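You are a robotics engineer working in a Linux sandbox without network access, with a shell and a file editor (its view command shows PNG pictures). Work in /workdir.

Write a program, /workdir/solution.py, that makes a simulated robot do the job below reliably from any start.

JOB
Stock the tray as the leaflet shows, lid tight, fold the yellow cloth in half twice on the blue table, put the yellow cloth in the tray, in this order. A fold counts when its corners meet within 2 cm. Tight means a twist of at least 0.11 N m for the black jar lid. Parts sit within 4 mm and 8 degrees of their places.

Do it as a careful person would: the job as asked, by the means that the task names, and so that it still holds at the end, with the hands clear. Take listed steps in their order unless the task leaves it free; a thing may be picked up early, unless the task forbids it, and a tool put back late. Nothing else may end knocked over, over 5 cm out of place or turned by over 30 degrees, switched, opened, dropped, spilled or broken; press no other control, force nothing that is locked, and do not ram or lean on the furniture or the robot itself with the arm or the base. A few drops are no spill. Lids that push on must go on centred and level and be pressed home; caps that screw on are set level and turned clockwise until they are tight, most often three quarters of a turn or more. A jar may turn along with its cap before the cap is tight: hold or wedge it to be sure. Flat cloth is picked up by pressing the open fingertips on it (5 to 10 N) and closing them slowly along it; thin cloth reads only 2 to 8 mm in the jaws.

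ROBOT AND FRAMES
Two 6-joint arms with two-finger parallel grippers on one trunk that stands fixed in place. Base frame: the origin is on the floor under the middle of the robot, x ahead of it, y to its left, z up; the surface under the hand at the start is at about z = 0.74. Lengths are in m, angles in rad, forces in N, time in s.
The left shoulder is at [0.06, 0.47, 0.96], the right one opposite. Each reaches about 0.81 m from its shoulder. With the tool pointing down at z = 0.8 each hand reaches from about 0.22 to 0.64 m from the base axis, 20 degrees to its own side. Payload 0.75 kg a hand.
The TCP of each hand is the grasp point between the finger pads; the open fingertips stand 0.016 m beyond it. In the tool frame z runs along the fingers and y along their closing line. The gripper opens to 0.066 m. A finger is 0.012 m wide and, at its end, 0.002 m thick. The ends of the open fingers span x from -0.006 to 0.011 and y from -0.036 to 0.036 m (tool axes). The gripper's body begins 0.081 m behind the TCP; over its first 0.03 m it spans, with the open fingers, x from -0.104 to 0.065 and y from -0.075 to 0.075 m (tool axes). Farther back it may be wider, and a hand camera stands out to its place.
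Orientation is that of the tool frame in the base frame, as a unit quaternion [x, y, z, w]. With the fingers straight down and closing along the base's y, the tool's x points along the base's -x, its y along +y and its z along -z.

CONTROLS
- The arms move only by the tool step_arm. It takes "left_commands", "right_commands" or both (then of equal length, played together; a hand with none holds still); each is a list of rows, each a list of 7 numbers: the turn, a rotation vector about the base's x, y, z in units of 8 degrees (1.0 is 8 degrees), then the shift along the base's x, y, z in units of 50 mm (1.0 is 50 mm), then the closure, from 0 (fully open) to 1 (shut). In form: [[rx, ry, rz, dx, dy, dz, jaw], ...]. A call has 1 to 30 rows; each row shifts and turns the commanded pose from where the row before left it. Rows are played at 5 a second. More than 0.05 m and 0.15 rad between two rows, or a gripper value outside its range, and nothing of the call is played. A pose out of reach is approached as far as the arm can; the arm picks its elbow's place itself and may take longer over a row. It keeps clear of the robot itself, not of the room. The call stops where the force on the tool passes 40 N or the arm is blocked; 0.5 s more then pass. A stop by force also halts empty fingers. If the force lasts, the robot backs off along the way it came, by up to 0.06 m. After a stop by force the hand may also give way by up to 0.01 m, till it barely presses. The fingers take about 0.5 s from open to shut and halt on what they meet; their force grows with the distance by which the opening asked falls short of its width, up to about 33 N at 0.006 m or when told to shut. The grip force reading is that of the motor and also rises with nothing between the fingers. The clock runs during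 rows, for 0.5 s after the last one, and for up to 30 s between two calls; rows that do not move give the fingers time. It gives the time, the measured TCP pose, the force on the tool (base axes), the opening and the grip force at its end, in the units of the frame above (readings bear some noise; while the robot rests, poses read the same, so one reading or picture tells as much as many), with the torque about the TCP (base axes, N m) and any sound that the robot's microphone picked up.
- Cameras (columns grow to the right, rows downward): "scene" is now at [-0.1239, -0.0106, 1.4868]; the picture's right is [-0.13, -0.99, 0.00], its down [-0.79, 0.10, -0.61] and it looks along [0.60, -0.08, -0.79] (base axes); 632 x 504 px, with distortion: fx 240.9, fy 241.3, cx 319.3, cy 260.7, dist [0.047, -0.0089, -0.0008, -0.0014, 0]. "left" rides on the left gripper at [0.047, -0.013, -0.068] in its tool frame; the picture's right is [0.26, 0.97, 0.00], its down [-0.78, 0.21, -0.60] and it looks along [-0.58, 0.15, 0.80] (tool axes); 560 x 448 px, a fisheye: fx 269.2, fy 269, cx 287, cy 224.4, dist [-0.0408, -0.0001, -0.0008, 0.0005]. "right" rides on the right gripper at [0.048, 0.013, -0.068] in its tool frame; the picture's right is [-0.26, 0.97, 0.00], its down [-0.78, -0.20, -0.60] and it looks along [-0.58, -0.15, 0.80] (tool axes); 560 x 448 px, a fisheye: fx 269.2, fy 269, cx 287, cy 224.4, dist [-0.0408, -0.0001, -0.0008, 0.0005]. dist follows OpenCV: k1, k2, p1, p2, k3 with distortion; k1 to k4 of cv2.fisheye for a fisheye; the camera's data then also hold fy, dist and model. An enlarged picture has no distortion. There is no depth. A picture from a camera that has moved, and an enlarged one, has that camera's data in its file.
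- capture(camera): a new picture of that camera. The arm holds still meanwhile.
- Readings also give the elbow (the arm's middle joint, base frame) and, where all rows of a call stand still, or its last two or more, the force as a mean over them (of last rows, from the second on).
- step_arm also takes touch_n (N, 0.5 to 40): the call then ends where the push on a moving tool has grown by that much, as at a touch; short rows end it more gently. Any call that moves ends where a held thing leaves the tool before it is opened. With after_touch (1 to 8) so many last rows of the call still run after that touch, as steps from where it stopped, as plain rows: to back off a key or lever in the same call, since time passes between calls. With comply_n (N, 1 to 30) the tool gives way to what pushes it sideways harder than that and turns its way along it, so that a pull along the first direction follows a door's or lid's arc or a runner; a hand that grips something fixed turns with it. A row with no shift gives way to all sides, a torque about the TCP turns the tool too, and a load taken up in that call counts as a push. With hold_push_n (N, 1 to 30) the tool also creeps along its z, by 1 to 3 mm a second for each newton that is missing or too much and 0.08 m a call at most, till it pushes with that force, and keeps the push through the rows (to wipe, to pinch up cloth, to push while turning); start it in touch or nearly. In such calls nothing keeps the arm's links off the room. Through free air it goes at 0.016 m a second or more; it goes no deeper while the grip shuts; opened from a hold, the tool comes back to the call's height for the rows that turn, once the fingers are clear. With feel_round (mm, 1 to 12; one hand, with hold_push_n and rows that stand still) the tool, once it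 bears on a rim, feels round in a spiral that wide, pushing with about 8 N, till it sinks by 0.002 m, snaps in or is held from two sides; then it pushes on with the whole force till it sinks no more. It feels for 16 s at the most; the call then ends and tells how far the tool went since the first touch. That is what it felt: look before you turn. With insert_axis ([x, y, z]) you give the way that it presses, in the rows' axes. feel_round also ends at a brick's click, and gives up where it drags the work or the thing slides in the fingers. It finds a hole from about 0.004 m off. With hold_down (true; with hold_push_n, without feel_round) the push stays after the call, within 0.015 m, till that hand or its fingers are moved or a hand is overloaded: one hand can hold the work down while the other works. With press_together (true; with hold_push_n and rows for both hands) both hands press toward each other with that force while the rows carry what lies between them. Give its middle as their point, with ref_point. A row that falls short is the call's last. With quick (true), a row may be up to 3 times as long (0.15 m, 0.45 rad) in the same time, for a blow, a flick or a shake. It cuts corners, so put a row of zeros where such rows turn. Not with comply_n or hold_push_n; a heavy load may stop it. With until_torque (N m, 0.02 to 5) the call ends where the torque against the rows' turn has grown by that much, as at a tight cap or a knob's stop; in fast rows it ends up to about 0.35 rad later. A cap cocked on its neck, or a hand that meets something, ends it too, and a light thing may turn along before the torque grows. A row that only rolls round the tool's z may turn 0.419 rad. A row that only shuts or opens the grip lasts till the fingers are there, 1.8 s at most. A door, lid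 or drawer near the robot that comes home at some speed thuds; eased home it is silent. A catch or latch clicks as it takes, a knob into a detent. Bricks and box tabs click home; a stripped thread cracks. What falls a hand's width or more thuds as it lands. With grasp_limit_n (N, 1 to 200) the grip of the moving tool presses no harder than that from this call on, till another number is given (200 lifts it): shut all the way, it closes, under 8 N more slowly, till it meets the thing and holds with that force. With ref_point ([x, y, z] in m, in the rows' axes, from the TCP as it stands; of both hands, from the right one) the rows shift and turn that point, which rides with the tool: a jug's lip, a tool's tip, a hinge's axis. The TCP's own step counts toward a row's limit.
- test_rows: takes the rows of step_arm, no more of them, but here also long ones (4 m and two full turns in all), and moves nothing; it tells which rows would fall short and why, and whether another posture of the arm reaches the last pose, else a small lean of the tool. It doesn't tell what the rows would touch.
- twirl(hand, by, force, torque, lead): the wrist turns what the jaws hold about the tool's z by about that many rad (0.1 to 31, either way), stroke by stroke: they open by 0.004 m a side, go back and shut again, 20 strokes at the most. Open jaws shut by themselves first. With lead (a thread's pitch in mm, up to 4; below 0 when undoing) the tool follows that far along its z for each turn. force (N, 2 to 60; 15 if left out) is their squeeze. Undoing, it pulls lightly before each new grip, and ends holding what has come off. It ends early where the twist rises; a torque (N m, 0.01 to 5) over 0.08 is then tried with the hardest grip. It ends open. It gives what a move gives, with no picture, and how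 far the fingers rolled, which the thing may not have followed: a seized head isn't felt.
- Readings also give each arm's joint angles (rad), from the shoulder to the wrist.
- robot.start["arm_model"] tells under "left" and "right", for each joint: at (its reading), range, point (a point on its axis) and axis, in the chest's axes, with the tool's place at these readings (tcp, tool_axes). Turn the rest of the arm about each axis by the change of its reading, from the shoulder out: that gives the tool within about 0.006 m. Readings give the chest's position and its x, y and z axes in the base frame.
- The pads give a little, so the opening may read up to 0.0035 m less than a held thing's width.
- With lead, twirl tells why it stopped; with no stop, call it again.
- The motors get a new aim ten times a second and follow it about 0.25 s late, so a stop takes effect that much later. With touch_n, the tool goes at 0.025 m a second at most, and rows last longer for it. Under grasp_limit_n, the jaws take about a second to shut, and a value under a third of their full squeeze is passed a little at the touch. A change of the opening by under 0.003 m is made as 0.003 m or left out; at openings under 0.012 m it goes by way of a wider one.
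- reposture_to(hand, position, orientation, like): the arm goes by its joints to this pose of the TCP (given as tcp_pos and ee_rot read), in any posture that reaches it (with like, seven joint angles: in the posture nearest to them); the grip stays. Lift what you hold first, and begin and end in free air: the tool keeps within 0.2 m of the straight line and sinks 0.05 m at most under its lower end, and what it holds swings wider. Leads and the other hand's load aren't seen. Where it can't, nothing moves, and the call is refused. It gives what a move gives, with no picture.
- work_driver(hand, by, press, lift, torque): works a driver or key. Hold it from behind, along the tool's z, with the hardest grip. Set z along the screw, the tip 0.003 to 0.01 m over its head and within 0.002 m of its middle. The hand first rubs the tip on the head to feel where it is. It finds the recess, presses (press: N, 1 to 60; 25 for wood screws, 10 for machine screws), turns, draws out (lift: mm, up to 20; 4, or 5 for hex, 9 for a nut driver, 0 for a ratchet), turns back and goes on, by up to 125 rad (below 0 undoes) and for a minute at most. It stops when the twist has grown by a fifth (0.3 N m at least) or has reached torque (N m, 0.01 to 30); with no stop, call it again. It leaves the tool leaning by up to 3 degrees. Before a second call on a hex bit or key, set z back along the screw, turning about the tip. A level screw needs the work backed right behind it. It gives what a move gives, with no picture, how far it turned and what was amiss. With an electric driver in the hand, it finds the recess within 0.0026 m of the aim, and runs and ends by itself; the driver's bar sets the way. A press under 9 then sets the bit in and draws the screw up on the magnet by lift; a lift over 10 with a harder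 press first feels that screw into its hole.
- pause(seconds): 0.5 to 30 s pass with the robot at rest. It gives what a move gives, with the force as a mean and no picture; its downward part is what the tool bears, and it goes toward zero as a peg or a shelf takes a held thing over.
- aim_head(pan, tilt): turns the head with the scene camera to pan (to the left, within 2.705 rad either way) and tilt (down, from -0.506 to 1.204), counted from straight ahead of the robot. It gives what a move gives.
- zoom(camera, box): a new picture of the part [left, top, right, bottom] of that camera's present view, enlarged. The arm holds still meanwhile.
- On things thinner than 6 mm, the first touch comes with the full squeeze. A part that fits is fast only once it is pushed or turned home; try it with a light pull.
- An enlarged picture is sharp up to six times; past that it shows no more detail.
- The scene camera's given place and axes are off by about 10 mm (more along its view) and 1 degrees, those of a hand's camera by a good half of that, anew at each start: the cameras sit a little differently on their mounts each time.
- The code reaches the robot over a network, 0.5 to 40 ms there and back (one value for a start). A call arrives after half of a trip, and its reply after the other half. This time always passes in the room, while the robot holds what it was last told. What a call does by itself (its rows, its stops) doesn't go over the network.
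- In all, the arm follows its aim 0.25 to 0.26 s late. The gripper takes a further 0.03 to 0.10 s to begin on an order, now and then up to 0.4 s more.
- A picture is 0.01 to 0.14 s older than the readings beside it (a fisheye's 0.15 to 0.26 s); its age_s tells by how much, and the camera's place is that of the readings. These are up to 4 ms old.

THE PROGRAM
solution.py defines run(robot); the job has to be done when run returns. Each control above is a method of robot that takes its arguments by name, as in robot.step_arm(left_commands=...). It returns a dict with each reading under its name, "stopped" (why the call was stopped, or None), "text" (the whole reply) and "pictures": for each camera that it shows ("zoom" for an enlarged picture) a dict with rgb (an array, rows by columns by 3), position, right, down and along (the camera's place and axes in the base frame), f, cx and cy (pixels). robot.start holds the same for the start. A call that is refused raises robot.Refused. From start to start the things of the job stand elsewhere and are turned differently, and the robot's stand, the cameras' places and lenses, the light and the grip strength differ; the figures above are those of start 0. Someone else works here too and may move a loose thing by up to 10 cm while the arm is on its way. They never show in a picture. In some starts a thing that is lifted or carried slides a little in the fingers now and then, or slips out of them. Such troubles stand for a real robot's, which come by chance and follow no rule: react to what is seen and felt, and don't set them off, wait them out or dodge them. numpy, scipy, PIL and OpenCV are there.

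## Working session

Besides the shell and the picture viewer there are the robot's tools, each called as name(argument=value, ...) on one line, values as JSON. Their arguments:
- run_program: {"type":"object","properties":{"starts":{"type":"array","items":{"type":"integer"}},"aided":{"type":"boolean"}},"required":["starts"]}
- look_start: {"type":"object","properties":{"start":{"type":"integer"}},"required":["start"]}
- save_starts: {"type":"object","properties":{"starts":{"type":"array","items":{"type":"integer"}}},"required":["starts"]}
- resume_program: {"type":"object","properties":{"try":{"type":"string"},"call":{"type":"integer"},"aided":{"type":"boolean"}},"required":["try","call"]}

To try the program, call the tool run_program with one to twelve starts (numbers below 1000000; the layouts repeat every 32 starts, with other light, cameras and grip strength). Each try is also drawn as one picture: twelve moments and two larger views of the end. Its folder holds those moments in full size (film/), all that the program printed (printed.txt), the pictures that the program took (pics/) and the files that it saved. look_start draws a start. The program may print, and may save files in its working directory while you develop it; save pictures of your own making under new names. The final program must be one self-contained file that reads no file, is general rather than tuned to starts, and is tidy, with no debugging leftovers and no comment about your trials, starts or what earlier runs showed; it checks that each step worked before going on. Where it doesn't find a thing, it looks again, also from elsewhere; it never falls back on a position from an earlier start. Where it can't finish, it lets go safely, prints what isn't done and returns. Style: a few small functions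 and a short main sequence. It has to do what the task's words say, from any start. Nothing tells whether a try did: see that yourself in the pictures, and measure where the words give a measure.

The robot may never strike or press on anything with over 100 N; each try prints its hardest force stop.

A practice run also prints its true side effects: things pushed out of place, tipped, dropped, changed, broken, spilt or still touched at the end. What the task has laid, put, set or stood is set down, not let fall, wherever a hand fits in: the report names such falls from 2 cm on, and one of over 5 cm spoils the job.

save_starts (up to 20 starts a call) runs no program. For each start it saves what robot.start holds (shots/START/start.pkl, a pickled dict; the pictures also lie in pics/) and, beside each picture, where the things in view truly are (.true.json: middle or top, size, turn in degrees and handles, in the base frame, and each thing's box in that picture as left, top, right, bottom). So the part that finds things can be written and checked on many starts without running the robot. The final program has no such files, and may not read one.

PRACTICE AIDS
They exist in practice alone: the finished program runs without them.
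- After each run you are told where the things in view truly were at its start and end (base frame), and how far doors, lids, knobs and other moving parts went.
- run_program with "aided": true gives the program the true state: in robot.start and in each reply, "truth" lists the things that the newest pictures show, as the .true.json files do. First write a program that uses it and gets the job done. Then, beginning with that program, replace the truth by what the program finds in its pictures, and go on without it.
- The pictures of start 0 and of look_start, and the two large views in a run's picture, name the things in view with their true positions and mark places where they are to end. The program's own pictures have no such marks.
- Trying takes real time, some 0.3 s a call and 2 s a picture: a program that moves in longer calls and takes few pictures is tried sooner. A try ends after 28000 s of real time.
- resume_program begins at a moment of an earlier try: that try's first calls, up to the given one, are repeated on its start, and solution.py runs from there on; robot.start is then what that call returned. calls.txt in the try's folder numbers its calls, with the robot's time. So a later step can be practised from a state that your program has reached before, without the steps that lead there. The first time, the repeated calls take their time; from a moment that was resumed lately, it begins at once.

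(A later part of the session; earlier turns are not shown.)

```bash
cd /workdir; cat src/80_cloth.py src/85_handling.py src/90_main.py
```

```text
# ---------------------------------------------------------------- seeing the cloth

SIDE, THICK = 0.32, 0.002  # of the square cloth
INSET = 0.011  # how far from a corner its edge is pinched

Spot = namedtuple("Spot", "at out layers rim")  # a place on the rim, the way out from there, and the rim round it
End = namedtuple("End", "pose width flaw")  # x points out of the middle of a square end; how far it is from square
Tip = namedtuple("Tip", "at sides doubt")  # the doubt is under 1.5 for a true corner lying flat


class Outline:
    """The cloth's outline on the table in one picture."""

    def __init__(self, bench, view, centre=(0.53, 0.1), radius=0.46, layers=1):
        grid = plane_grid(np.subtract(centre[:2], radius), np.add(centre[:2], radius), 0.001, TABLE + THICK * layers)
        pixels = view.project(grid)
        rgb = sample(view.plain, pixels)
        yellow = (rgb[..., 0] + rgb[..., 1] - 2 * rgb[..., 2]) / (rgb.sum(-1) + 15) > 0.13
        shown = view.contains(pixels) & bench.on_table(grid, 0.002) & ~bench.tray.covers(grid - (0.012, 0, 0), 0.014)
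        yellow = cv2.morphologyEx(np.uint8(yellow & shown & (rgb.sum(-1) > 75)), cv2.MORPH_OPEN, np.ones((2, 2)), anchor=(0, 0))
        rims = cv2.findContours(largest(yellow > 0), cv2.RETR_EXTERNAL, cv2.CHAIN_APPROX_NONE)[0]
        if not rims or len(rims[0]) < 100:
            raise Trouble("the cloth was not found")
        j, i = rims[0][:, 0].T
        self.share, self.centre = cv2.contourArea(rims[0]) / 1e6 / SIDE ** 2, grid[i, j].mean(0)
        free = cv2.erode(np.uint8(shown), np.ones((5, 5)), borderValue=0)[i, j] & ~view.hidden(grid[i, j])
        along = np.cumsum(np.r_[0, length(np.diff(cv2.blur(grid[i, j], (1, 5)), axis=0))])
        even = np.searchsorted(along, np.arange(0, along[-1], 0.001))
        self.points, self.free, self.view, self.layers = grid[i, j][even], free[even] > 0, view, layers

    def tips(self):
        """The outline's pointed places."""
        points = self.points
        before, after = np.roll(points, 12, 0) - points, np.roll(points, -12, 0) - points
        sharp = (unit(before) * unit(after)).sum(1)
        peaks = sharp == np.max([np.roll(sharp, k) for k in range(-10, 11)], 0)
        for k in np.flatnonzero(peaks & (sharp > -0.7) & (np.cross(before, after)[:, 2] < 0)):
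            arms = [(k + way * np.arange(4, 24)) % len(points) for way in (1, -1)]
            if self.free[np.concatenate(arms)].all():
                middles = np.array([points[arm].mean(0) for arm in arms])
                sides = unit([np.linspace(-1, 1, len(arm)) @ (points[arm] - points[k]) for arm in arms])
                bent = max(np.cross(points[arm] - middle, side)[:, 2].std() for arm, middle, side in zip(arms, middles, sides))
                meet = middles[0] + sides[0] * np.linalg.lstsq(sides.T * [1, -1], middles[1] - middles[0], rcond=None)[0][0]
                blunt, angle = length(points - meet).min(), np.degrees(np.arccos(np.clip(sides[0] @ sides[1], -1, 1)))
                at = meet if blunt < 0.003 else points[k]
                doubt = max(blunt + 2 * bent - 0.003, 0) / 0.002 + abs(angle - 90) / 10 + self.creases(at, sides)
                yield Tip(at, sides, doubt)

    def creases(self, at, sides):
        """How strongly shadows of folds or other layers show just inside a tip."""
        patch = at + plane_grid((0.004, 0.004), (0.036, 0.036), 0.001, 0)[..., :2] @ sides
        shade = np.log(blur(sample(self.view.rgb, self.view.project(patch))[..., :2].sum(-1), 1.5) + 1)
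        return np.clip((np.percentile(np.hypot(*np.gradient(shade)), 95) - 0.01) / 0.015, 0, 2.5)

    def spot(self, at, out, around=0.045):
        return Spot(at, out, self.layers, self.points[length(self.points - at) < around][::round(around / 0.015)])

    def spots(self, tip):
        """The two places beside a tip where the fingers can close along one of its sides."""
        wide = max(abs(np.cross(*tip.sides)[2]), 0.6)
        return [self.spot(tip.at + INSET / wide * edge, -side) for edge, side in (tip.sides, tip.sides[::-1])]

    def on_end(self, end, side, inset):
        """The place on a square end this far from its left (1) or right (-1) corner, as seen from outside."""
        return self.spot(apply(end.pose, (0, side * (inset - end.width / 2), 0)), end.pose[:3, 0])

    def beside(self, tip, far):
        """The two places on the rim this far from a tip."""
        k = length(self.points - tip.at).argmin()
        runs = [self.points[(k + round(way * far * 1000) + np.array([-15, 0, 15])) % len(self.points)] for way in (1, -1)]
        return [self.spot(at, unit(np.cross(after - before, UP))) for before, at, after in runs]

    def bulge(self, start, end):
        """How far the rim keeps from the straight line between two of its places."""
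        return cKDTree(self.points).query(np.linspace(start, end, 12)[2:-2])[0].max()

    def shift_of(self, spot):
        """How far the rim round a spot has to be shifted to lie on this outline, and how well it then does."""
        shifts = plane_grid((-0.03, -0.03), (0.03, 0.03), 0.001, 0).reshape(-1, 3)
        rim = spot.rim[self.view.contains(self.view.project(spot.rim))]
        misses = np.minimum(cKDTree(self.points).query(rim + shifts[:, None])[0], 0.006).mean(1)
        best = (misses + 0.02 * length(shifts)).argmin()
        return shifts[best], misses[best]

    def end(self, out, depth=0.1):
        """The best fit of a square end that faces about this way."""
        fits = []
        for turn in np.radians(bearing(out) + np.arange(-40, 40.1, 0.5)):
            x, y, _ = apply(frame(turn=-turn * UP), self.points).T
            x, y = x[x > x.max() - depth], y[x > x.max() - depth]
            front, left, right = (np.median(v[v > v.max() - 0.015]) for v in (x, y, -y))
            misses = np.abs([x - front, y - left, y + right]).min(0)
            pose = frame(turn=turn * UP) @ frame((front, (left - right) / 2, self.centre[2]))
            fits.append((np.minimum(misses, 0.008).mean(), pose, left + right))
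        _, pose, width = min(fits, key=lambda fit: fit[0])
        edge = [(0, y, 0) for y in np.linspace(-width, width, 30) / 2] + [(-0.035, y / 2, 0) for y in (-width, width)]
        return End(pose, width, cKDTree(self.points).query(apply(pose, edge))[0].max())


def see_cloth(bench, layers=1):
    return Outline(bench, bench.look(bench.spot(0.2, 0.3), 0.33), layers=layers)


# ---------------------------------------------------------------- handling the cloth

TIPS = np.array([0.002, 0, 0.016])  # the fingertips in tool axes
SPANS = {1: 0.03, 2: 0.049, 4: 0.04}  # by layers: how far apart the fingers are set down for a pinch
PRELOAD = 2
SPRING = {1: 0.011, 2: 0.014}  # by layers: how far a pinched edge springs out when the fingers let go


class Pick(namedtuple("Pick", "cost spot pose span")):
    """A tool pose from which the fingers, set down a span apart, pinch the cloth at a spot."""

    def moved(self, by):
        return self._replace(pose=shifted(self.pose, by), spot=self.spot._replace(at=self.spot.at + by, rim=self.spot.rim + by))


def fingertips(arm):
    return apply(arm.pose, TIPS)


def level(point, height=0.0):
    return np.r_[point[:2], TABLE + height]


def holding(*arms):
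    return all(arm.closure == 1 and arm.width > 0.0008 for arm in arms)


def heading_of(arm, turn=0.0):
    """The hand's heading after turning it by some degrees, as far as its wrist can roll all over the table."""
    ahead = bearing(arm.pose[:3, 3] - arm.shoulder)
    heading = ahead + wrapped(bearing(np.cross(arm.pose[:3, 1], UP)) - ahead) + turn
    return np.clip(heading, -130 - 35 * arm.sign, 130 - 35 * arm.sign)


def reaching(arm, grip):
    """Tool pose for this pose of the fingertips, tilted outward as far as the reach needs."""
    axis = unit(np.cross(grip[:3, 3] - arm.shoulder, UP))
    poses = [nudged(grip, np.r_[0, 0, 0, np.radians(tilt) * axis]) @ frame(-TIPS) for tilt in range(0, 75, 3)]
    return next((pose for pose in poses if arm.stretch(pose) < REACH - 0.018), poses[-1])


def carry(grips, way, speed=0.2):
    """Take the cloth through the poses of the way, in which `grips` gives each hand's fingertips."""
    def misses(pose):
        return max(length(fingertips(arm) - (pose @ grip)[:3, 3]) for arm, grip in grips.items())

    for _ in range(3):  # near the end of its reach, an arm's own friction can stop a move
        stopped = together({arm: [reaching(arm, pose @ grip) for pose in way] for arm, grip in grips.items()}, speed)
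        if not stopped or not holding(*grips):
            break
        way = way[np.argmin([misses(pose) for pose in way]):]
    if not holding(*grips) or misses(way[-1]) > 0.025:
        raise Trouble("the cloth could not be carried")


def draw_along(arm, points, turn=0.0, speed=0.2):
    carry({arm: tool((0, 0, 0), heading_of(arm, turn))}, [frame(point) for point in points], speed)


def pinching(bench, arm, spot, heading, lean, things):
    """A way to close the fingers over the rim at a spot, with the outer one on the table."""
    span, rise = SPANS[spot.layers], THICK * (spot.layers - 0.4)
    centre = frame(level(spot.at + (0.008 - span / 2) * spot.out, rise / 2), rise / span * np.cross(UP, spot.out))
    toe = TIPS + (np.clip(lean / 800, -0.006, 0.007), 0, 0)  # a leaning finger stands on its corner
    pose = centre @ tool((0, 0, 0), heading, lean) @ frame(-toe)
    roll = abs(wrapped(heading - bearing(spot.at - arm.shoulder))) / 90
    cost = effort(arm, pose, span, things) if bench.on_table(spot.at + 0.008 * spot.out) else np.inf
    return Pick(cost + abs(lean) / 12 + roll ** 2 + max(arm.stretch(pose) - 0.57, 0) * 100, spot, pose, span)


def best_pinching(bench, arm, spots, headings=None, leans=(0, 10, 20, -10, -20, 28, 36)):
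    things, best = bench.obstacles(), Pick(np.inf, None, None, None)
    for lean in leans:
        for spot in spots if abs(lean) / 12 < best.cost else ():
            picks = [pinching(bench, arm, spot, heading, lean, things) for heading in headings or bearing(spot.out) + np.array([90, -90])]
            best = min(best, *picks, key=lambda pick: pick.cost)
    return best


def bearing_down(*arms, sliding=None):
    """Options of a move that presses straight down: the soft arms are aimed aslant, but not along a way of sliding."""
    aslant = sum(unit(arm.give(-UP)) for arm in arms)
    return {"hold_push_n": 6, "insert_axis": unit(aslant if sliding is None else aslant - sliding * (sliding @ aslant)).tolist()}


def sweep(arm, spot):
    """Bear down on the open fingertips and close them, while the inner one keeps its place and the outer one the table."""
    arm.play(arm.rest(5), **bearing_down(arm))
    start, span, arm.drive[1] = arm.pose, arm.width, 1
    inward, rise = np.array([0, -np.sign(start[:3, 1] @ spot.out), 0]) / 2, THICK * (spot.layers - 0.4)
    pivot = frame(apply(start, TIPS + span * inward) + arm.give(-PRELOAD * spot.out))
    widths = np.linspace(span, 0, 10)
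    rolls = [rise * (1 / max(width, 0.018) - 1 / max(span, 0.018)) * np.cross(UP, spot.out) for width in widths]
    poses = [pivot @ frame(turn=roll) @ frame(turn=turn_of(start)) @ frame(-TIPS - width * inward) for width, roll in zip(widths, rolls)]
    rows, arm.closure = arm.rows(poses + poses[-1:], [1] * 11), 1.0
    rows = [row[:6] + [closure_for(width)] for row, width in zip(rows, [span, *widths])]
    stopped = arm.play(rows + arm.rest(2), **bearing_down(arm, sliding=spot.out))
    trace("sweep", arm.side, arm.width, "moved", np.round(1000 * (fingertips(arm) - apply(start, TIPS)), 1), "of", round(500 * span), arm.force, (stopped or "")[:40])  #DEV
    if arm.width > 0.012:
        arm.closure = closure_for(arm.width)


def pinch(bench, arm, pick):
    """Pinch the cloth up where the hand's camera finds the spot; gives whether the hand holds it."""
    for attempt in range(3 * (pick.cost < np.inf)):
        arm.closure = closure_for(pick.span)
        bench.travel(arm, arm.within_reach(pick.pose @ frame((0, 0, -0.09))))
        radius = length(pick.spot.rim - pick.spot.at).max() + 0.06
        shift, miss = Outline(bench, arm.look(), pick.spot.at, radius, pick.spot.layers).shift_of(pick.spot)
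        trace("spot", arm.side, pick.spot.at, np.round(shift * 1000), round(miss * 1000, 1))  #DEV
        if miss > 0.0045:
            break
        pick = pick.moved(shift)
        arm.move(raised(pick.pose, 0.03))
        arm.lower(shifted(pick.pose, unit(arm.give(UP)) * (0.004 + 0.001 * pick.spot.layers)))
        for _ in range(2):
            if arm.closure < 1:
                sweep(arm, pick.spot)
        trace("off", np.round(1000 * (fingertips(arm) - apply(pick.pose, TIPS) + pick.span / 2 * pick.spot.out), 1))  #DEV
        arm.rise(0.008)
        arm.look(); trace("pinch", arm.side, pick.spot.at, round(bearing(pick.spot.out)), np.round(pick.pose[:3, 2], 2), "width", arm.width, attempt, "tips", fingertips(arm), "truth", cloth_truth(arm))  #DEV
        if holding(arm):
            return True
        release(arm, width=pick.span)
        pick = pick.moved(-0.006 * pick.spot.out)
    return False


def pinch_all(bench, picks):
    return all(pinch(bench, arm, pick) for arm, pick in picks.items())


def release(*arms, width=0.04):
    for arm in arms:
        arm.closure = closure_for(width)
    poses = {arm: raised(arm.pose, width / 2 * abs(arm.pose[2, 1])) for arm in arms}  # a tilted hand's lower finger sinks
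    together({arm: [pose] * 4 + [arm.within_reach(pose @ frame((0, 0, -up))) for up in (0.04, 0.1)] for arm, pose in poses.items()}, 0.12)


def put_down(bench):
    """Whatever the hands still hold of the cloth, lay it on the free table."""
    for arm in bench.arms[::-1]:
        if holding(arm) and not (arm is bench.right and holding(bench.left)):
            way = [level(fingertips(arm), 0.4), bench.spot(0.12, 0.15, 0.4), bench.spot(0.25, 0.22 + 0.1 * arm.sign, 0.04)]
            together({arm: [reaching(arm, tool(point, heading_of(arm))) for point in way]})
        release(arm)
        bench.park(arm)


def aside(bench, y, least):
    """How far from the tray to work so as to be at this y between the arms, but at least so far."""
    return max(y - bench.spot(0, 0)[1], least)


def between(bench):
    """The level pose between the two pinches whose y axis points from the right one to the left one."""
    left, right = map(fingertips, bench.arms)
    return frame((left + right) / 2, np.radians(bearing(left - right) - 90) * UP)


def lay(bench, grips, stage, path):
    """Hang the cloth over the path's first (x, z) in the stage's axes, and draw its lower part along the table."""
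    start, way = between(bench), [stage @ frame((x, 0, z)) for x, z in path]
    start[2, 3] = max(start[2, 3] + 0.1, TABLE + 0.14)
    carry(grips, [nudged(start, part * gap(start, way[0])) for part in np.linspace(0, 1, 5)] + way[1:2])
    carry(grips, way[2:], 0.12)


def lay_over_edge(bench, grips, y, drop):
    """Let the cloth hang by this drop before the table, and draw it over the near edge."""
    path = (0.07, drop + 0.05), (-0.03, drop + 0.03), (-0.03, drop - 0.05), (0.1, drop - 0.09), (drop - 0.025, 0.11)
    lay(bench, grips, frame(bench.spot(0, y), turn_of(bench.desk)), path)


def lay_out(bench, margin, drop):
    """Lay the cloth out from whatever the hands hold; the right one keeps this margin from the tray."""
    yaw, span = bearing(bench.desk[:3, 0]), min(length(fingertips(bench.left) - fingertips(bench.right)), 0.34)
    turn = wrapped(yaw - bearing(between(bench)[:3, 0]))
    trace("apart", round(span, 3), round(turn))  #DEV
    lay_over_edge(bench, {arm: tool((0, arm.sign * span / 2, 0), heading_of(arm, turn) - yaw) for arm in bench.arms}, margin + span / 2, drop)


def set_down(bench):
    """Draw the cloth out to its end, lower it as far as there is room for the hands, and open the right one."""
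    things, paths = bench.obstacles(), {}
    for arm in bench.arms:
        poses = [reaching(arm, tool(level(fingertips(arm) + (0.12 - z) * 0.7 * bench.desk[:3, 0], z), heading_of(arm)))
                 for z in np.arange(0.02, 0.1, 0.01)]
        paths[arm] = [next((pose for pose in poses if clearance(pose, 0.05, things) > 0.008), arm.pose)]
    together(paths, 0.12)
    release(bench.right)


# ---------------------------------------------------------------- spreading the cloth

def shake_out(bench, anchor):
    """Lift the cloth by a tip with the left hand, let it hang, and draw it out on the table, keeping hold.

    What lies farthest from where it was held before (the anchor) is likely to be a corner. Gives the tip's doubt."""
    arm, way, outline = bench.left, unit(bench.spot(0.3, 0.4) - bench.spot(0, 0)), see_cloth(bench)
    tips, choices = list(outline.tips()), []
    fars = [0.2 if anchor is None else length(tip.at - anchor) for tip in tips]
    for tip, far in zip(tips, fars):
        pick = best_pinching(bench, arm, outline.spots(tip))
        doubt = min(tip.doubt, 1) if far > max(0.25, max(fars) - 0.02) else tip.doubt + 1
        choices.append((pick.cost / 4 + doubt + 5 * (far < 0.12), doubt, pick))
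    for _, doubt, pick in sorted(choices, key=lambda c: c[0])[:4]:
        if pinch(bench, arm, pick):
            start = bench.spot(0.03, aside(bench, -0.135, 0.02))
            draw_along(arm, [level(fingertips(arm), 0.04), level((pick.spot.at + outline.centre) / 2, 0.25)])
            path = [(0.12, 0.48), (0, 0.48), (0.03, 0.44), (0.13, 0.39), (0.29, 0.23), (0.445, 0.04), (0.465, 0.02)]
            turn = wrapped(2 * (bearing(way) - bearing(pick.spot.out))) / 2
            draw_along(arm, [level(start + far * way, z) for far, z in path], turn, 0.17)
            return doubt
    raise Trouble("the cloth could not be picked up")


def best_chord(bench, outline, anchor):
    """The picks by which the cloth is likeliest to hang open, with none for the left hand if it keeps its anchor.

    Gives them with the doubts that the left and the right one are at corners, or None if no pair will do."""
    left, right = bench.arms
    tips, weight, best = list(outline.tips()), np.clip(3 * (1 - outline.share), 0.3, 1.5), (11, None)
    lefts = [({left: best_pinching(bench, left, outline.spots(tip))}, tip) for tip in tips] + [({}, anchor)] * bool(anchor)
    for tip in tips:
        pick = best_pinching(bench, right, outline.spots(tip))
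        for picks, other in lefts:
            chord = other.at - tip.at
            far, doubts = length(chord), min(tip.doubt, 3) + min(other.doubt, 3)
            if far > 0.35 and other is anchor and outline.share < 0.7:  # opposite corners would fold it in two
                side = best_pinching(bench, right, outline.beside(tip, 0.09))
                best = min(best, (side.cost / 4 + doubts + 2, ({right: side}, other.doubt, 3)), key=lambda b: b[0])
            if 0.18 < far < 0.35 and chord @ bench.desk[:3, 1] > -0.05:
                cost = pick.cost / 4 + sum(p.cost / 4 + 1.5 for p in picks.values()) + weight * doubts
                cost += abs(far - 0.305) / 0.04 + outline.bulge(tip.at, other.at) / 0.01 + 4 * (far < 0.29 and outline.share > 0.6)
                best = min(best, (cost, ({**picks, right: pick}, other.doubt, tip.doubt)), key=lambda b: b[0])
    trace("chord", round(best[0], 1), best[1] and [p.spot.at for p in best[1][0].values()], best[1] and best[1][1:])  #DEV
    return best[1]


def free_edge(bench, outline):
    """The picks at the two ends of the cloth's near edge, if that lies flat, whole and within reach."""
    end = outline.end(-bench.desk[:3, 0], 0.06)
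    trace("step", round(outline.share, 2), "end", round(end.width, 3), round(end.flaw, 3), round(bearing(end.pose[:3, 0])))  #DEV
    if outline.share > 0.6 and abs(end.width - SIDE) < 0.02 and end.flaw < 0.02:
        picks = {arm: best_pinching(bench, arm, [outline.on_end(end, arm.sign, INSET)], [bearing(end.pose[:3, 0]) + 90 * arm.sign])
                 for arm in bench.arms}
        return picks if all(pick.cost < np.inf for pick in picks.values()) else None


def spread(bench):
    """Open the cloth out until one of its edges lies free towards the robot; gives the picks at its two ends."""
    left, doubt, lays = bench.left, 3, 0
    for _ in range(16):
        bench.park(*[arm for arm in bench.arms if not holding(arm)])
        outline, anchor = see_cloth(bench), Tip(level(fingertips(left)), None, doubt) if holding(left) else None
        snap(bench, "spread", outline)  #DEV
        edge = free_edge(bench, outline)
        chord = best_chord(bench, outline, anchor) if not edge and lays < 4 else None
        if anchor and (not chord or left in chord[0]):
            release(left)
        if edge:
            return edge
        if not chord:
            bench.park()
            doubt, lays = shake_out(bench, anchor and anchor.at), 0
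        elif pinch_all(bench, chord[0]):
            margin, drop = (0.05, 0.29) if chord[2] < 2 or outline.share > 0.7 else (0.1, 0.26)
            lay_out(bench, aside(bench, -0.11, margin), drop)
            set_down(bench)
            doubt, lays = chord[1] + 0.5, lays + 1
        else:
            release(*chord[0])
            lays += 0.5
    raise Trouble("the cloth could not be spread out")


# ---------------------------------------------------------------- folding the cloth

def take_end(bench, picks, most, stances):
    """Pinch an end of the cloth with both hands; gives their grips, at most so far apart, with these headings and leans."""
    if not pinch_all(bench, picks):
        raise Trouble("the cloth could not be picked up")
    span = min(length(fingertips(bench.left) - fingertips(bench.right)) + 0.004, most)
    return {arm: tool((0, arm.sign * span / 2, 0), *stance) for arm, stance in zip(bench.arms, stances)}


def fold_back(bench, grips, layers, sideways):
    """Bring the held end back onto the one that trails on the table, and let go; gives the cloth's outline."""
    held, outline = between(bench), see_cloth(bench, layers)
    end = outline.end(-held[:3, 0])
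    snap(bench, "lay", outline)  #DEV
    trace("trailing", layers, round(end.width, 3), round(end.flaw, 3), round(bearing(end.pose[:3, 0])), apply(inv(end.pose), held[:3, 3]).round(3), end.pose[:3, 3].round(4))  #DEV
    if abs(end.width - SIDE / layers) > 0.02 or end.flaw > 0.022 or apply(inv(end.pose), held[:3, 3])[0] > -0.2:
        raise Trouble("the cloth did not lie flat")
    goal = end.pose @ frame((-SPRING[layers], -sideways(end), 0), np.pi * UP)
    carry(grips, [goal @ frame((x, 0, z)) for x, z in ((0.14, 0.115), (0.05, 0.065), (0, 0.004 + 0.004 * layers))], 0.1)
    snap(bench, "held")  #DEV
    release(*grips, width=SPANS[layers])
    bench.park()
    return see_cloth(bench, 2 * layers)


def first_fold(bench):
    """Fold the cloth so that its corners meet near the robot."""
    grips = take_end(bench, spread(bench), SIDE - 2 * INSET, ((-90, 0), (90, 0)))
    lay_over_edge(bench, grips, aside(bench, 0.06, 0.2), 0.3)
    outline = fold_back(bench, grips, 1, lambda end: 0)
    snap(bench, "fold1", outline)  #DEV
    return outline


def bear_on(bench, grips, width):
    """Press on the cloth with the fingertips at these poses, so far apart."""
    for arm, grip in grips.items():
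        arm.closure, pose = closure_for(width), reaching(arm, grip)
        bench.travel(arm, arm.within_reach(raised(pose, 0.035)))
        arm.lower(raised(pose, 0.006))
    play_both({arm: arm.rest(5) for arm in grips}, **bearing_down(*grips))
    for arm in grips:
        arm.drive[1] = 1
        trace("bear", arm.side, fingertips(arm), np.round(1000 * (fingertips(arm) - grips[arm][:3, 3]), 1), arm.force)  #DEV


def lift(*arms):
    together({arm: [arm.within_reach(raised(arm.pose, 0.05))] for arm in arms}, 0.12)


def turn_strip(bench, outline):
    """Slide the strip round under two fingertips, till its right end faces the robot."""
    start = outline.end(-bench.desk[:3, 0], 0.1).pose @ frame((-SIDE / 4, 0, 0), np.pi * UP)
    goal = frame(bench.spot(0.185, aside(bench, 0.085, 0.2), start[2, 3] - TABLE), turn_of(bench.desk) - np.pi / 2 * UP)
    grips = {arm: tool((0, 0.12 * arm.sign, 0), 130 - 40 * arm.sign) for arm in bench.arms}
    bear_on(bench, {arm: start @ grip for arm, grip in grips.items()}, 0)
    way = [nudged(start, gap(start, goal) * np.repeat([min(1.4 * part, 1), part], 3)) for part in np.linspace(0, 1, 7)[1:]]
    spots = {arm: shifted(grip, apply(inv(start), fingertips(arm)) - grip[:3, 3]) for arm, grip in grips.items()}
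    together({arm: [reaching(arm, pose @ grip) for pose in way] for arm, grip in spots.items()}, 0.11, **bearing_down(*grips, sliding=np.eye(3)[0]))
    lift(*grips)
    bench.park()
    outline = see_cloth(bench, 2)
    snap(bench, "turned", outline)  #DEV
    return outline


def second_fold(bench, outline):
    """Fold the strip with the hands leaning apart, so that its corners meet near the robot."""
    (left, right), insets = bench.arms, (0.026, 0.013)
    end = outline.end(-bench.desk[:3, 0], 0.25)
    ahead = bearing(end.pose[:3, 0]) + 180
    trace("strip", round(outline.share, 3), round(end.width, 3), round(end.flaw, 3), round(bearing(end.pose[:3, 0])), end.pose[:3, 3].round(4))  #DEV
    for arm, inset, leans in zip(bench.arms, insets, ((0, -6), (-8, -14, -20, -26))):
        if not pinch(bench, arm, best_pinching(bench, arm, [outline.on_end(end, arm.sign, inset)], [ahead + 90 * arm.sign], leans)):
            raise Trouble("the cloth could not be picked up")
        if arm is left:
            left.move(tool(fingertips(left), ahead + 90, -26) @ frame(-TIPS), speed=0.15)
    span = min((fingertips(right) - fingertips(left)) @ end.pose[:3, 1] + 0.004, SIDE / 2 - sum(insets))
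    grips = {arm: tool((0, arm.sign * span / 2, 0), 90 * arm.sign, -18) for arm in bench.arms}
    snap(bench, "gathered")  #DEV
    lay_over_edge(bench, grips, aside(bench, -0.01, 0.115), 0.285)
    v = bench.look(bench.spot(0.05, aside(bench, -0.01, 0.115)), 0.09); trace('laid', (0,), cloth_truth(), [a.width for a in bench.arms]); draw('laid', v.rgb)  #DEV
    outline = fold_back(bench, grips, 2, lambda end: end.width / 2 - insets[0] - 0.005 - span / 2)
    snap(bench, "fold2", outline)  #DEV
    return outline


def stow(bench, outline):
    """Draw the folded cloth by its last crease round and over the tray's wall, so that its layers stay flat."""
    arm, end = bench.right, outline.end(bench.desk[:3, 0])
    spot = outline.on_end(end, 1, end.width / 2)
    if not pinch(bench, arm, best_pinching(bench, arm, [spot], [bearing(spot.out) + 90], (12, 20, 28))):
        raise Trouble("the folded cloth could not be picked up")
    snap(bench, "stow1")  #DEV
    well, height = bench.tray.pose @ frame((*Tray.WELL, 0)), 0.055
    (x, y, _), yaw = apply(inv(well), spot.at - SIDE / 4 * spot.out), np.radians(wrapped(bearing(spot.out) - bearing(well[:3, 0])))
    way = [frame((x - x * np.sin(a), y + x - x * np.cos(a), height), (yaw * (1 - a / 1.57) - a) * UP) for a in np.linspace(0, 1.57, 6)]
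    way += [frame((0, y, z), -1.57 * UP) for y, z in ((0.03, height), (-0.005, 0.02))]
    for part in (way[:2], way[2:]):
        carry({arm: tool((SIDE / 4 - 0.032, 0, 0), 90, 12)}, [well @ pose for pose in part], 0.08)
    release(arm, width=0.05)
    bench.park()
    snap(bench, "end")  #DEV
# ---------------------------------------------------------------- the job

def set_up(bench):
    bench.park()
    bench.find_tray()
    bench.calibrate()
    bench.map_table()


def fold_and_stow(bench):
    """Fold the cloth twice and put it in the tray; whatever goes wrong, spread it out and begin again."""
    bench.heap = bench.heap[:0]
    for attempts_left in reversed(range(4)):
        try:
            checkpoint(bench, "cloth")  #DEV
            strip = turn_strip(bench, first_fold(bench))
            checkpoint(bench, "turned")  #DEV
            packet = second_fold(bench, strip)
            checkpoint(bench, "fold2")  #DEV
            return stow(bench, packet)
        except Trouble as trouble:
            trace("trouble", trouble); snap(bench, "trouble")  #DEV
            if not attempts_left:
                raise trouble
            put_down(bench)


def run(robot):
    robot = Rec(robot)  #DEV
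    bench = Bench(robot)
    jar, lid, *others = bench.parts
    steps = [("find the tray", set_up), ("stock the jar", stock, jar), ("set its lid on", stock, lid), ("tighten the lid", tighten, lid),
             *[("stock the " + part.name, stock, part) for part in others], ("fold the cloth and put it in the tray", fold_and_stow)]
    while steps:
        _, step, *things = steps[0]
        try:
            step(bench, *things)
        except (Trouble, robot.Refused) as trouble:
            print(f"Stopped: {trouble}. Not done: " + "; ".join(name for name, *_ in steps))
            return put_down(bench)
        trace("done", steps[0][0]); report() if "stick" in steps[0][0] else 0; checkpoint(bench, "step")  #DEV
        steps.pop(0)
    print("The job is done.")
```

```bash
cd /workdir; cat exp/lid.py exp/full.py dev/harness.py build.py; ls exp dev
```

```text
VARIANT={'limit':950}
def stroke(bench, arm, lid, height, width):
    things, best = bench.obstacles(lid), []
    for lean in (0, 8, 16, 24, 32):
        poses = []
        for heading in range(170, -180, -10):
            toe = TIPS + (np.clip(lean / 800, 0, 0.007), 0, 0)
            pose = tool(apply(lid.pose, UP * height), heading, lean) @ frame(-toe if height > 0.01 else -TIPS * [0, 0, 1])
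            fits = arm.strain(pose) < np.inf and clearance(pose, width, things) > 0.002
            poses = poses + [pose] if fits else []
            best = max(best, poses, key=len)
        if len(best) > 9:
            break
    return best[max(len(best) // 2 - 9, 0):][:19]
def state(b,name,arm,start):
    tw=np.array(arm.reply['right_ft_torque']); b.look(apply(b.tray.pose,(0.06,0.04,0.03)),0.12); j,l,t=truth('white tester jar'),truth('black jar lid'),truth('wooden tray')
    trace('S',name,'twist',round(tw[2],2),round(-tw@arm.pose[:3,2],2),'F',arm.force,'moved',np.round(1000*(fingertips(arm)-start),1),'w',arm.width,'jar',j['yaw'],'lid',l['yaw'],l['centre'][2],'tray',t['centre'][:2],t['yaw'])
def tighten(bench, lid):
    arm, turned = bench.right, 0
    palm = VARIANT['palm']
    while turned < 950:
        poses = stroke(bench, arm, lid, 0.016 if palm else 0.007, 0.03 if palm else OPEN)
        ok = approach(bench, arm, lid, poses[0], 0.03) if palm else take(bench, arm, lid, poses[0]) is not None
        turned += 10 * len(poses) - 10
        if not ok:
            trace('missed'); arm.move(raised(arm.pose,0.04)); bench.park(); bench.track_tray(); continue
        force = palm or 0.5*arm.reply['right_grip_force']
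        start=fingertips(arm); trace('stroke',len(poses),round(np.degrees(np.arccos(-poses[0][2,2]))),force)
        arm.press(force); state(bench,'pressed',arm,start)
        axis = frame(lid.pose[:3, 3])
        count=int((len(poses)-1)*10/8)
        turns = [axis @ frame(turn=np.radians(-(len(poses)-1)*10*k/count) * UP) @ inv(axis) @ arm.pose for k in range(1, count+1)]
        rows=arm.rows(turns, [1] * len(turns))
        st=arm.press(force, rows)
        state(bench,'turned '+(st or '')[:30],arm,start)
        sunk=fingertips(arm)[2]
        arm.ease()
        if palm: arm.rise(0.02)
        else: let_go(arm, lid)
        lid.pose[2,3]=seat(bench,lid)[2,3]-0.005*min(turned/540,1)
def run(robot):
    robot=Rec(robot); b=Bench(robot); set_up(b)
    k=int(abs(robot.start['right_tcp_pos'][0])*1e4+abs(robot.start['left_tcp_pos'][1])*1e4)%3
    VARIANT['palm']=(0,16,24)[k]; trace('variant',VARIANT)
    for part in b.parts[:2]: stock(b,part)
    checkpoint(b,'lid'); tighten(b,b.parts[1]); b.park(); b.look(apply(b.tray.pose,(0.06,0.04,0.03)),0.12); report()
VARIANT={'limit':950}
import pickle, time, os, sys, traceback
np.set_printoptions(precision=4, suppress=True, linewidth=200)
REC = None
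def trace(*a):
    if REC: REC.log(*a)
    elif os.environ.get('TRACE'): print(*a)
def keep(name, thing):
    if REC: pickle.dump(thing, open(f'{REC.n:04d}_{name}.pkl', 'wb'))
def draw(name, image):
    if REC: cv2.imwrite(f'{REC.n:04d}_{name}.png', np.uint8(np.clip(image, 0, 255))[..., ::-1])
def truth(name):
    return REC.truth.get(name)
class Rec:
    def __init__(s, robot):
        global REC
        REC = s; s.truth = {}
        s._r = robot; s.Refused = robot.Refused; s.start = robot.start; s.n = 0; s.t0 = time.time()
        s.f = open('log.pkl', 'wb'); s.txt = open('log.txt', 'w'); s._dump('start', {}, robot.start); s.last = robot.start
    def _dump(s, name, kw, r):
        q = {k: v for k, v in r.items() if k != 'pictures'}
        q['pictures'] = {k: {a: b for a, b in v.items() if a != 'rgb'} for k, v in r.get('pictures', {}).items()}
        for k, v in r.get('pictures', {}).items(): cv2.imwrite(f'p{s.n:04d}_{k}.png', np.asarray(v['rgb'])[..., ::-1], [cv2.IMWRITE_PNG_COMPRESSION, 1])
        for t in r.get('truth', None) or []: s.truth[t['name']] = t
        pickle.dump((s.n, name, kw, q), s.f); s.f.flush()
    def log(s, *a):
        print(f'[{s.n} t={s.last.get("time", 0):.0f}]', *a, file=s.txt, flush=True)
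    def __getattr__(s, name):
        fn = getattr(s._r, name)
        def call(**kw):
            r = fn(**kw); s.n += 1; s._dump(name, kw, r)
            if 'time' in r: s.last = r
            return r
        return call

def checkpoint(b, name):
    import copy
    robot = b.robot; b.robot = None
    for a in b.arms: a.robot = None; a.reply = {k: v for k, v in a.reply.items() if k != 'pictures'}
    head = b.head; b.head = dict(head, rgb=np.zeros(np.shape(head['rgb']), np.uint8))
    import zlib
    plain = lambda o: dict(o.__dict__)
    state = dict(plain(b), arms=None, left=plain(b.left), right=plain(b.right), tray=b.tray.pose, parts=[p.pose for p in b.parts], loose=[p.name for p in b.loose], truth=REC.truth)
    open(f'{REC.n:04d}_{name}.state', 'wb').write(zlib.compress(pickle.dumps(state)))
    b.robot = robot; b.head = head
    for a in b.arms: a.robot = robot
def restore(robot, blob):
    import zlib, base64
    state = pickle.loads(zlib.decompress(base64.b64decode(blob) if isinstance(blob, str) else blob))
    b = Bench.__new__(Bench); b.__dict__.update(state); b.robot = robot
    if REC: REC.truth = {**state['truth'], **REC.truth}
    for side in ('left', 'right'):
        a = Arm.__new__(Arm); a.__dict__.update(state[side]); a.robot = robot; setattr(b, side, a)
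    b.arms = (b.left, b.right); b.tray = Tray(state['tray']); b.parts = make_parts()
    for p, pose in zip(b.parts, state['parts']): p.pose = pose
    b.loose = [p for p in b.parts if p.name in state['loose']]
    return b
def report(*names):
    for n in names or ('white tester jar','black jar lid','tester spray','orange roll-on','massage stick','wooden tray'):
        t=truth(n)
        if t: trace('truth',{k:v for k,v in t.items() if k not in('box','size','foot_top_z')})
def cloth_truth(arm=None):
    t=truth('yellow cloth')
    if not t: return None
    return np.array(t['own_corners']).round(3).tolist(), t['lies_open']
def gaps():
    c=np.array(truth('yellow cloth')['own_corners']); return [round(1000*length(c[i]-c[j])) for i,j in ((0,1),(1,2),(2,3),(3,0),(0,2),(1,3))]
def snap(b,name,outline=None):
    if not REC: return
    if outline and name=='spread': v=outline.view
    elif name=='end': v=b.look(apply(b.tray.pose,(-0.03,0,0)),0.13)
    elif name in('fold1','fold2','turned','patted'): v=b.look(outline.centre,0.16 if name in('fold1','turned') else 0.11)
    else: v=b.look(b.spot(0.18,0.1 if name!='hang' else -0.1,0.08 if name in('hang','lay') else 0),0.3 if name=='lay' else 0.22)
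    t=truth('yellow cloth')
    if name=='spread' and b.robot.last['time']>VARIANT.get('limit',380): raise b.robot.Refused('practice time is up')
    trace('snap',name,cloth_truth(),gaps(),[(a.side,fingertips(a).round(3),a.width) for a in b.arms if holding(a)])
    img=np.uint8(v.rgb).copy(); px=lambda p:tuple(int(round(u)) for u in v.project(p))
    if outline and name=='spread':
        for p in outline.points[::4]: cv2.circle(img,px(p),0,(255,0,255),-1)
        for tip in outline.tips():
            cv2.circle(img,px(tip.at),4,(255,0,0) if tip.doubt<1.5 else (0,0,0),1); cv2.putText(img,f'{tip.doubt:.1f}',px(tip.at-unit(tip.sides.sum(0))*0.015),0,0.5,(255,255,255),1,cv2.LINE_AA)
    for k,c in enumerate(t['own_corners'] if t else []):
        cv2.circle(img,px(c),2,(0,255,0),-1); cv2.putText(img,f'{k}',px(np.add(c,(-0.015,0.0,0))),0,0.55,(0,255,0),1,cv2.LINE_AA)
    cv2.putText(img,f'{REC.n} {name} {t["lies_open"]} {[g for g in gaps() if g<100] if name not in ("spread","lay") else ""}',(3,20),0,0.7,(255,255,255),2,cv2.LINE_AA)
    draw('snap',img)
def clear_table(b):
    NAMES=dict(zip('jar lid spray roll-on stick'.split(),('white tester jar','black jar lid','tester spray','orange roll-on','massage stick')))
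    for again in range(3):
        try: b.survey(b.loose[0])
        except Trouble: pass
        missed=[]
        for part in sorted([p for p in b.loose if p.pose is not None],key=lambda p:-p.height*(p.pose[2,2]>0.5)):
            things=b.obstacles(part)
            c,arm,hand=min(((effort(a,h,opening(part),things)+abs(l)/15,a,h) for a in b.arms for l,h in holds(part,part.pose)[::2]),key=lambda c:c[0])
            if c==np.inf: missed.append(part); continue
            other=b.left if arm is b.right else b.right; b.park(other)
            arm.closure=1-opening(part,0.025)/OPEN
            b.travel(arm,arm.within_reach(raised(hand,0.07))); arm.move(raised(hand,0.02),hand)
            if arm.grip(0,3)<0.006: missed.append(part); arm.move(arm.within_reach(raised(hand,0.12))); continue
            arm.move(arm.within_reach(raised(hand,0.12)),tool((b.desk[0,3]-0.045,0.15*arm.sign,0.87),bearing(-hand[:3,0])),speed=0.24)
            if arm.width<0.006: missed.append(part)
            arm.grip(OPEN,2)
            part.pose=None
        for p in missed: p.pose=None
        b.loose=missed
        if not missed: break
    b.loose=[]; b.heap=np.zeros((0,3))
def resumed(robot):
    t,call,closure,blob=min(STATES,key=lambda s:abs(s[0]-robot.start['time']))
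    robot=Rec(robot); robot.n=call; b=restore(robot,blob)
    for a in b.arms: a.reply=robot.start; a.closure=closure.get(a.side,a.closure)
    return b
"""joins src/*.py; `python3 build.py` gives the final program, `python3 build.py exp/x.py` a practice program"""
import sys,glob,re
text=''.join(open(f).read() for f in sorted(glob.glob('/workdir/src/*.py')))
if len(sys.argv)>1:
    text+='\n\n'+open('/workdir/dev/harness.py').read()+'\n\n'+open(sys.argv[1]).read()
    if len(sys.argv)>2:
        import base64,pickle
        states=[]
        for a in sys.argv[2:]:
            folder,calls=a.split(':'); calls=[int(c) for c in calls.split(',')]
            for call in calls:
                st=[f for f in sorted(glob.glob(f'/workdir/runs/{folder}/*.state')) if int(f.split('/')[-1][:4])<=call][-1]
                f=open(f'/workdir/runs/{folder}/log.pkl','rb'); closure={}
                while True:
                    try: n,name,kw,q=pickle.load(f)
                    except EOFError: break
                    if n>call: break
                    for side in('left','right'):
                        if side+'_commands' in kw: closure[side]=kw[side+'_commands'][-1][6]
                    if 'time' in q: t=q['time']
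                states.append((t,call,closure,base64.b64encode(open(st,'rb').read()).decode()))
        text+='\nSTATES=%r\n'%states
    open('/workdir/solution.py','w').write(text)
    open('/workdir/dev/sol.py','w').write(text)
else:
    text=''.join(l for l in text.splitlines(True) if not l.rstrip().endswith('#DEV')).rstrip()+'\n'
    open('/workdir/solution.py','w').write(text)
compile(text,'solution.py','exec')
dev:
__pycache__
apart.py
bite.py
brief.py
cal1.pkl
cal12.pkl
cal8.pkl
calib1.py
calib2.py
calib3.py
calib4.py
call.py
chk85.py
chk86.py
chk87.py
chk88.py
chk89.py
chk90.py
clothview.py
deck.py
design.py
edgefit.py
find.py
find2.py
find3.py
flats.py
fric.py
fric2.py
fric3.py
fric4.py
g.pkl
grips.py
harness.py
held2.py
history.py
lab.py
landing.py
lays.py
lids.py
mont.py
old80.txt
old80d.txt
old80e.txt
old80f.txt
old85.txt
old85b.txt
old85c.txt
old85d.txt
old85e.txt
old85f.txt
old85g.txt
pinches.py
pinchstats.py
plan.py
prepinch.py
prof.py
prof2.py
rel.py
replay.py
seat2.py
second.py
shear.py
snapn.py
snaps.py
sol.py
spotstats.py
stocks.py
t.py
tails.py
tipcrops.py
tipdata.py
tops.json
traygeo.py
traymove.py
twist.py
wall.py

exp:
cal.py
cloth1.py
cloth2.py
cloth3.py
cloth4.py
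cloth5.py
crease.py
fold1.py
fold2.py
fold3.py
full.py
gentle.py
iron.py
lay.py
lid.py
stock.py
survey.py
twopress.py
```

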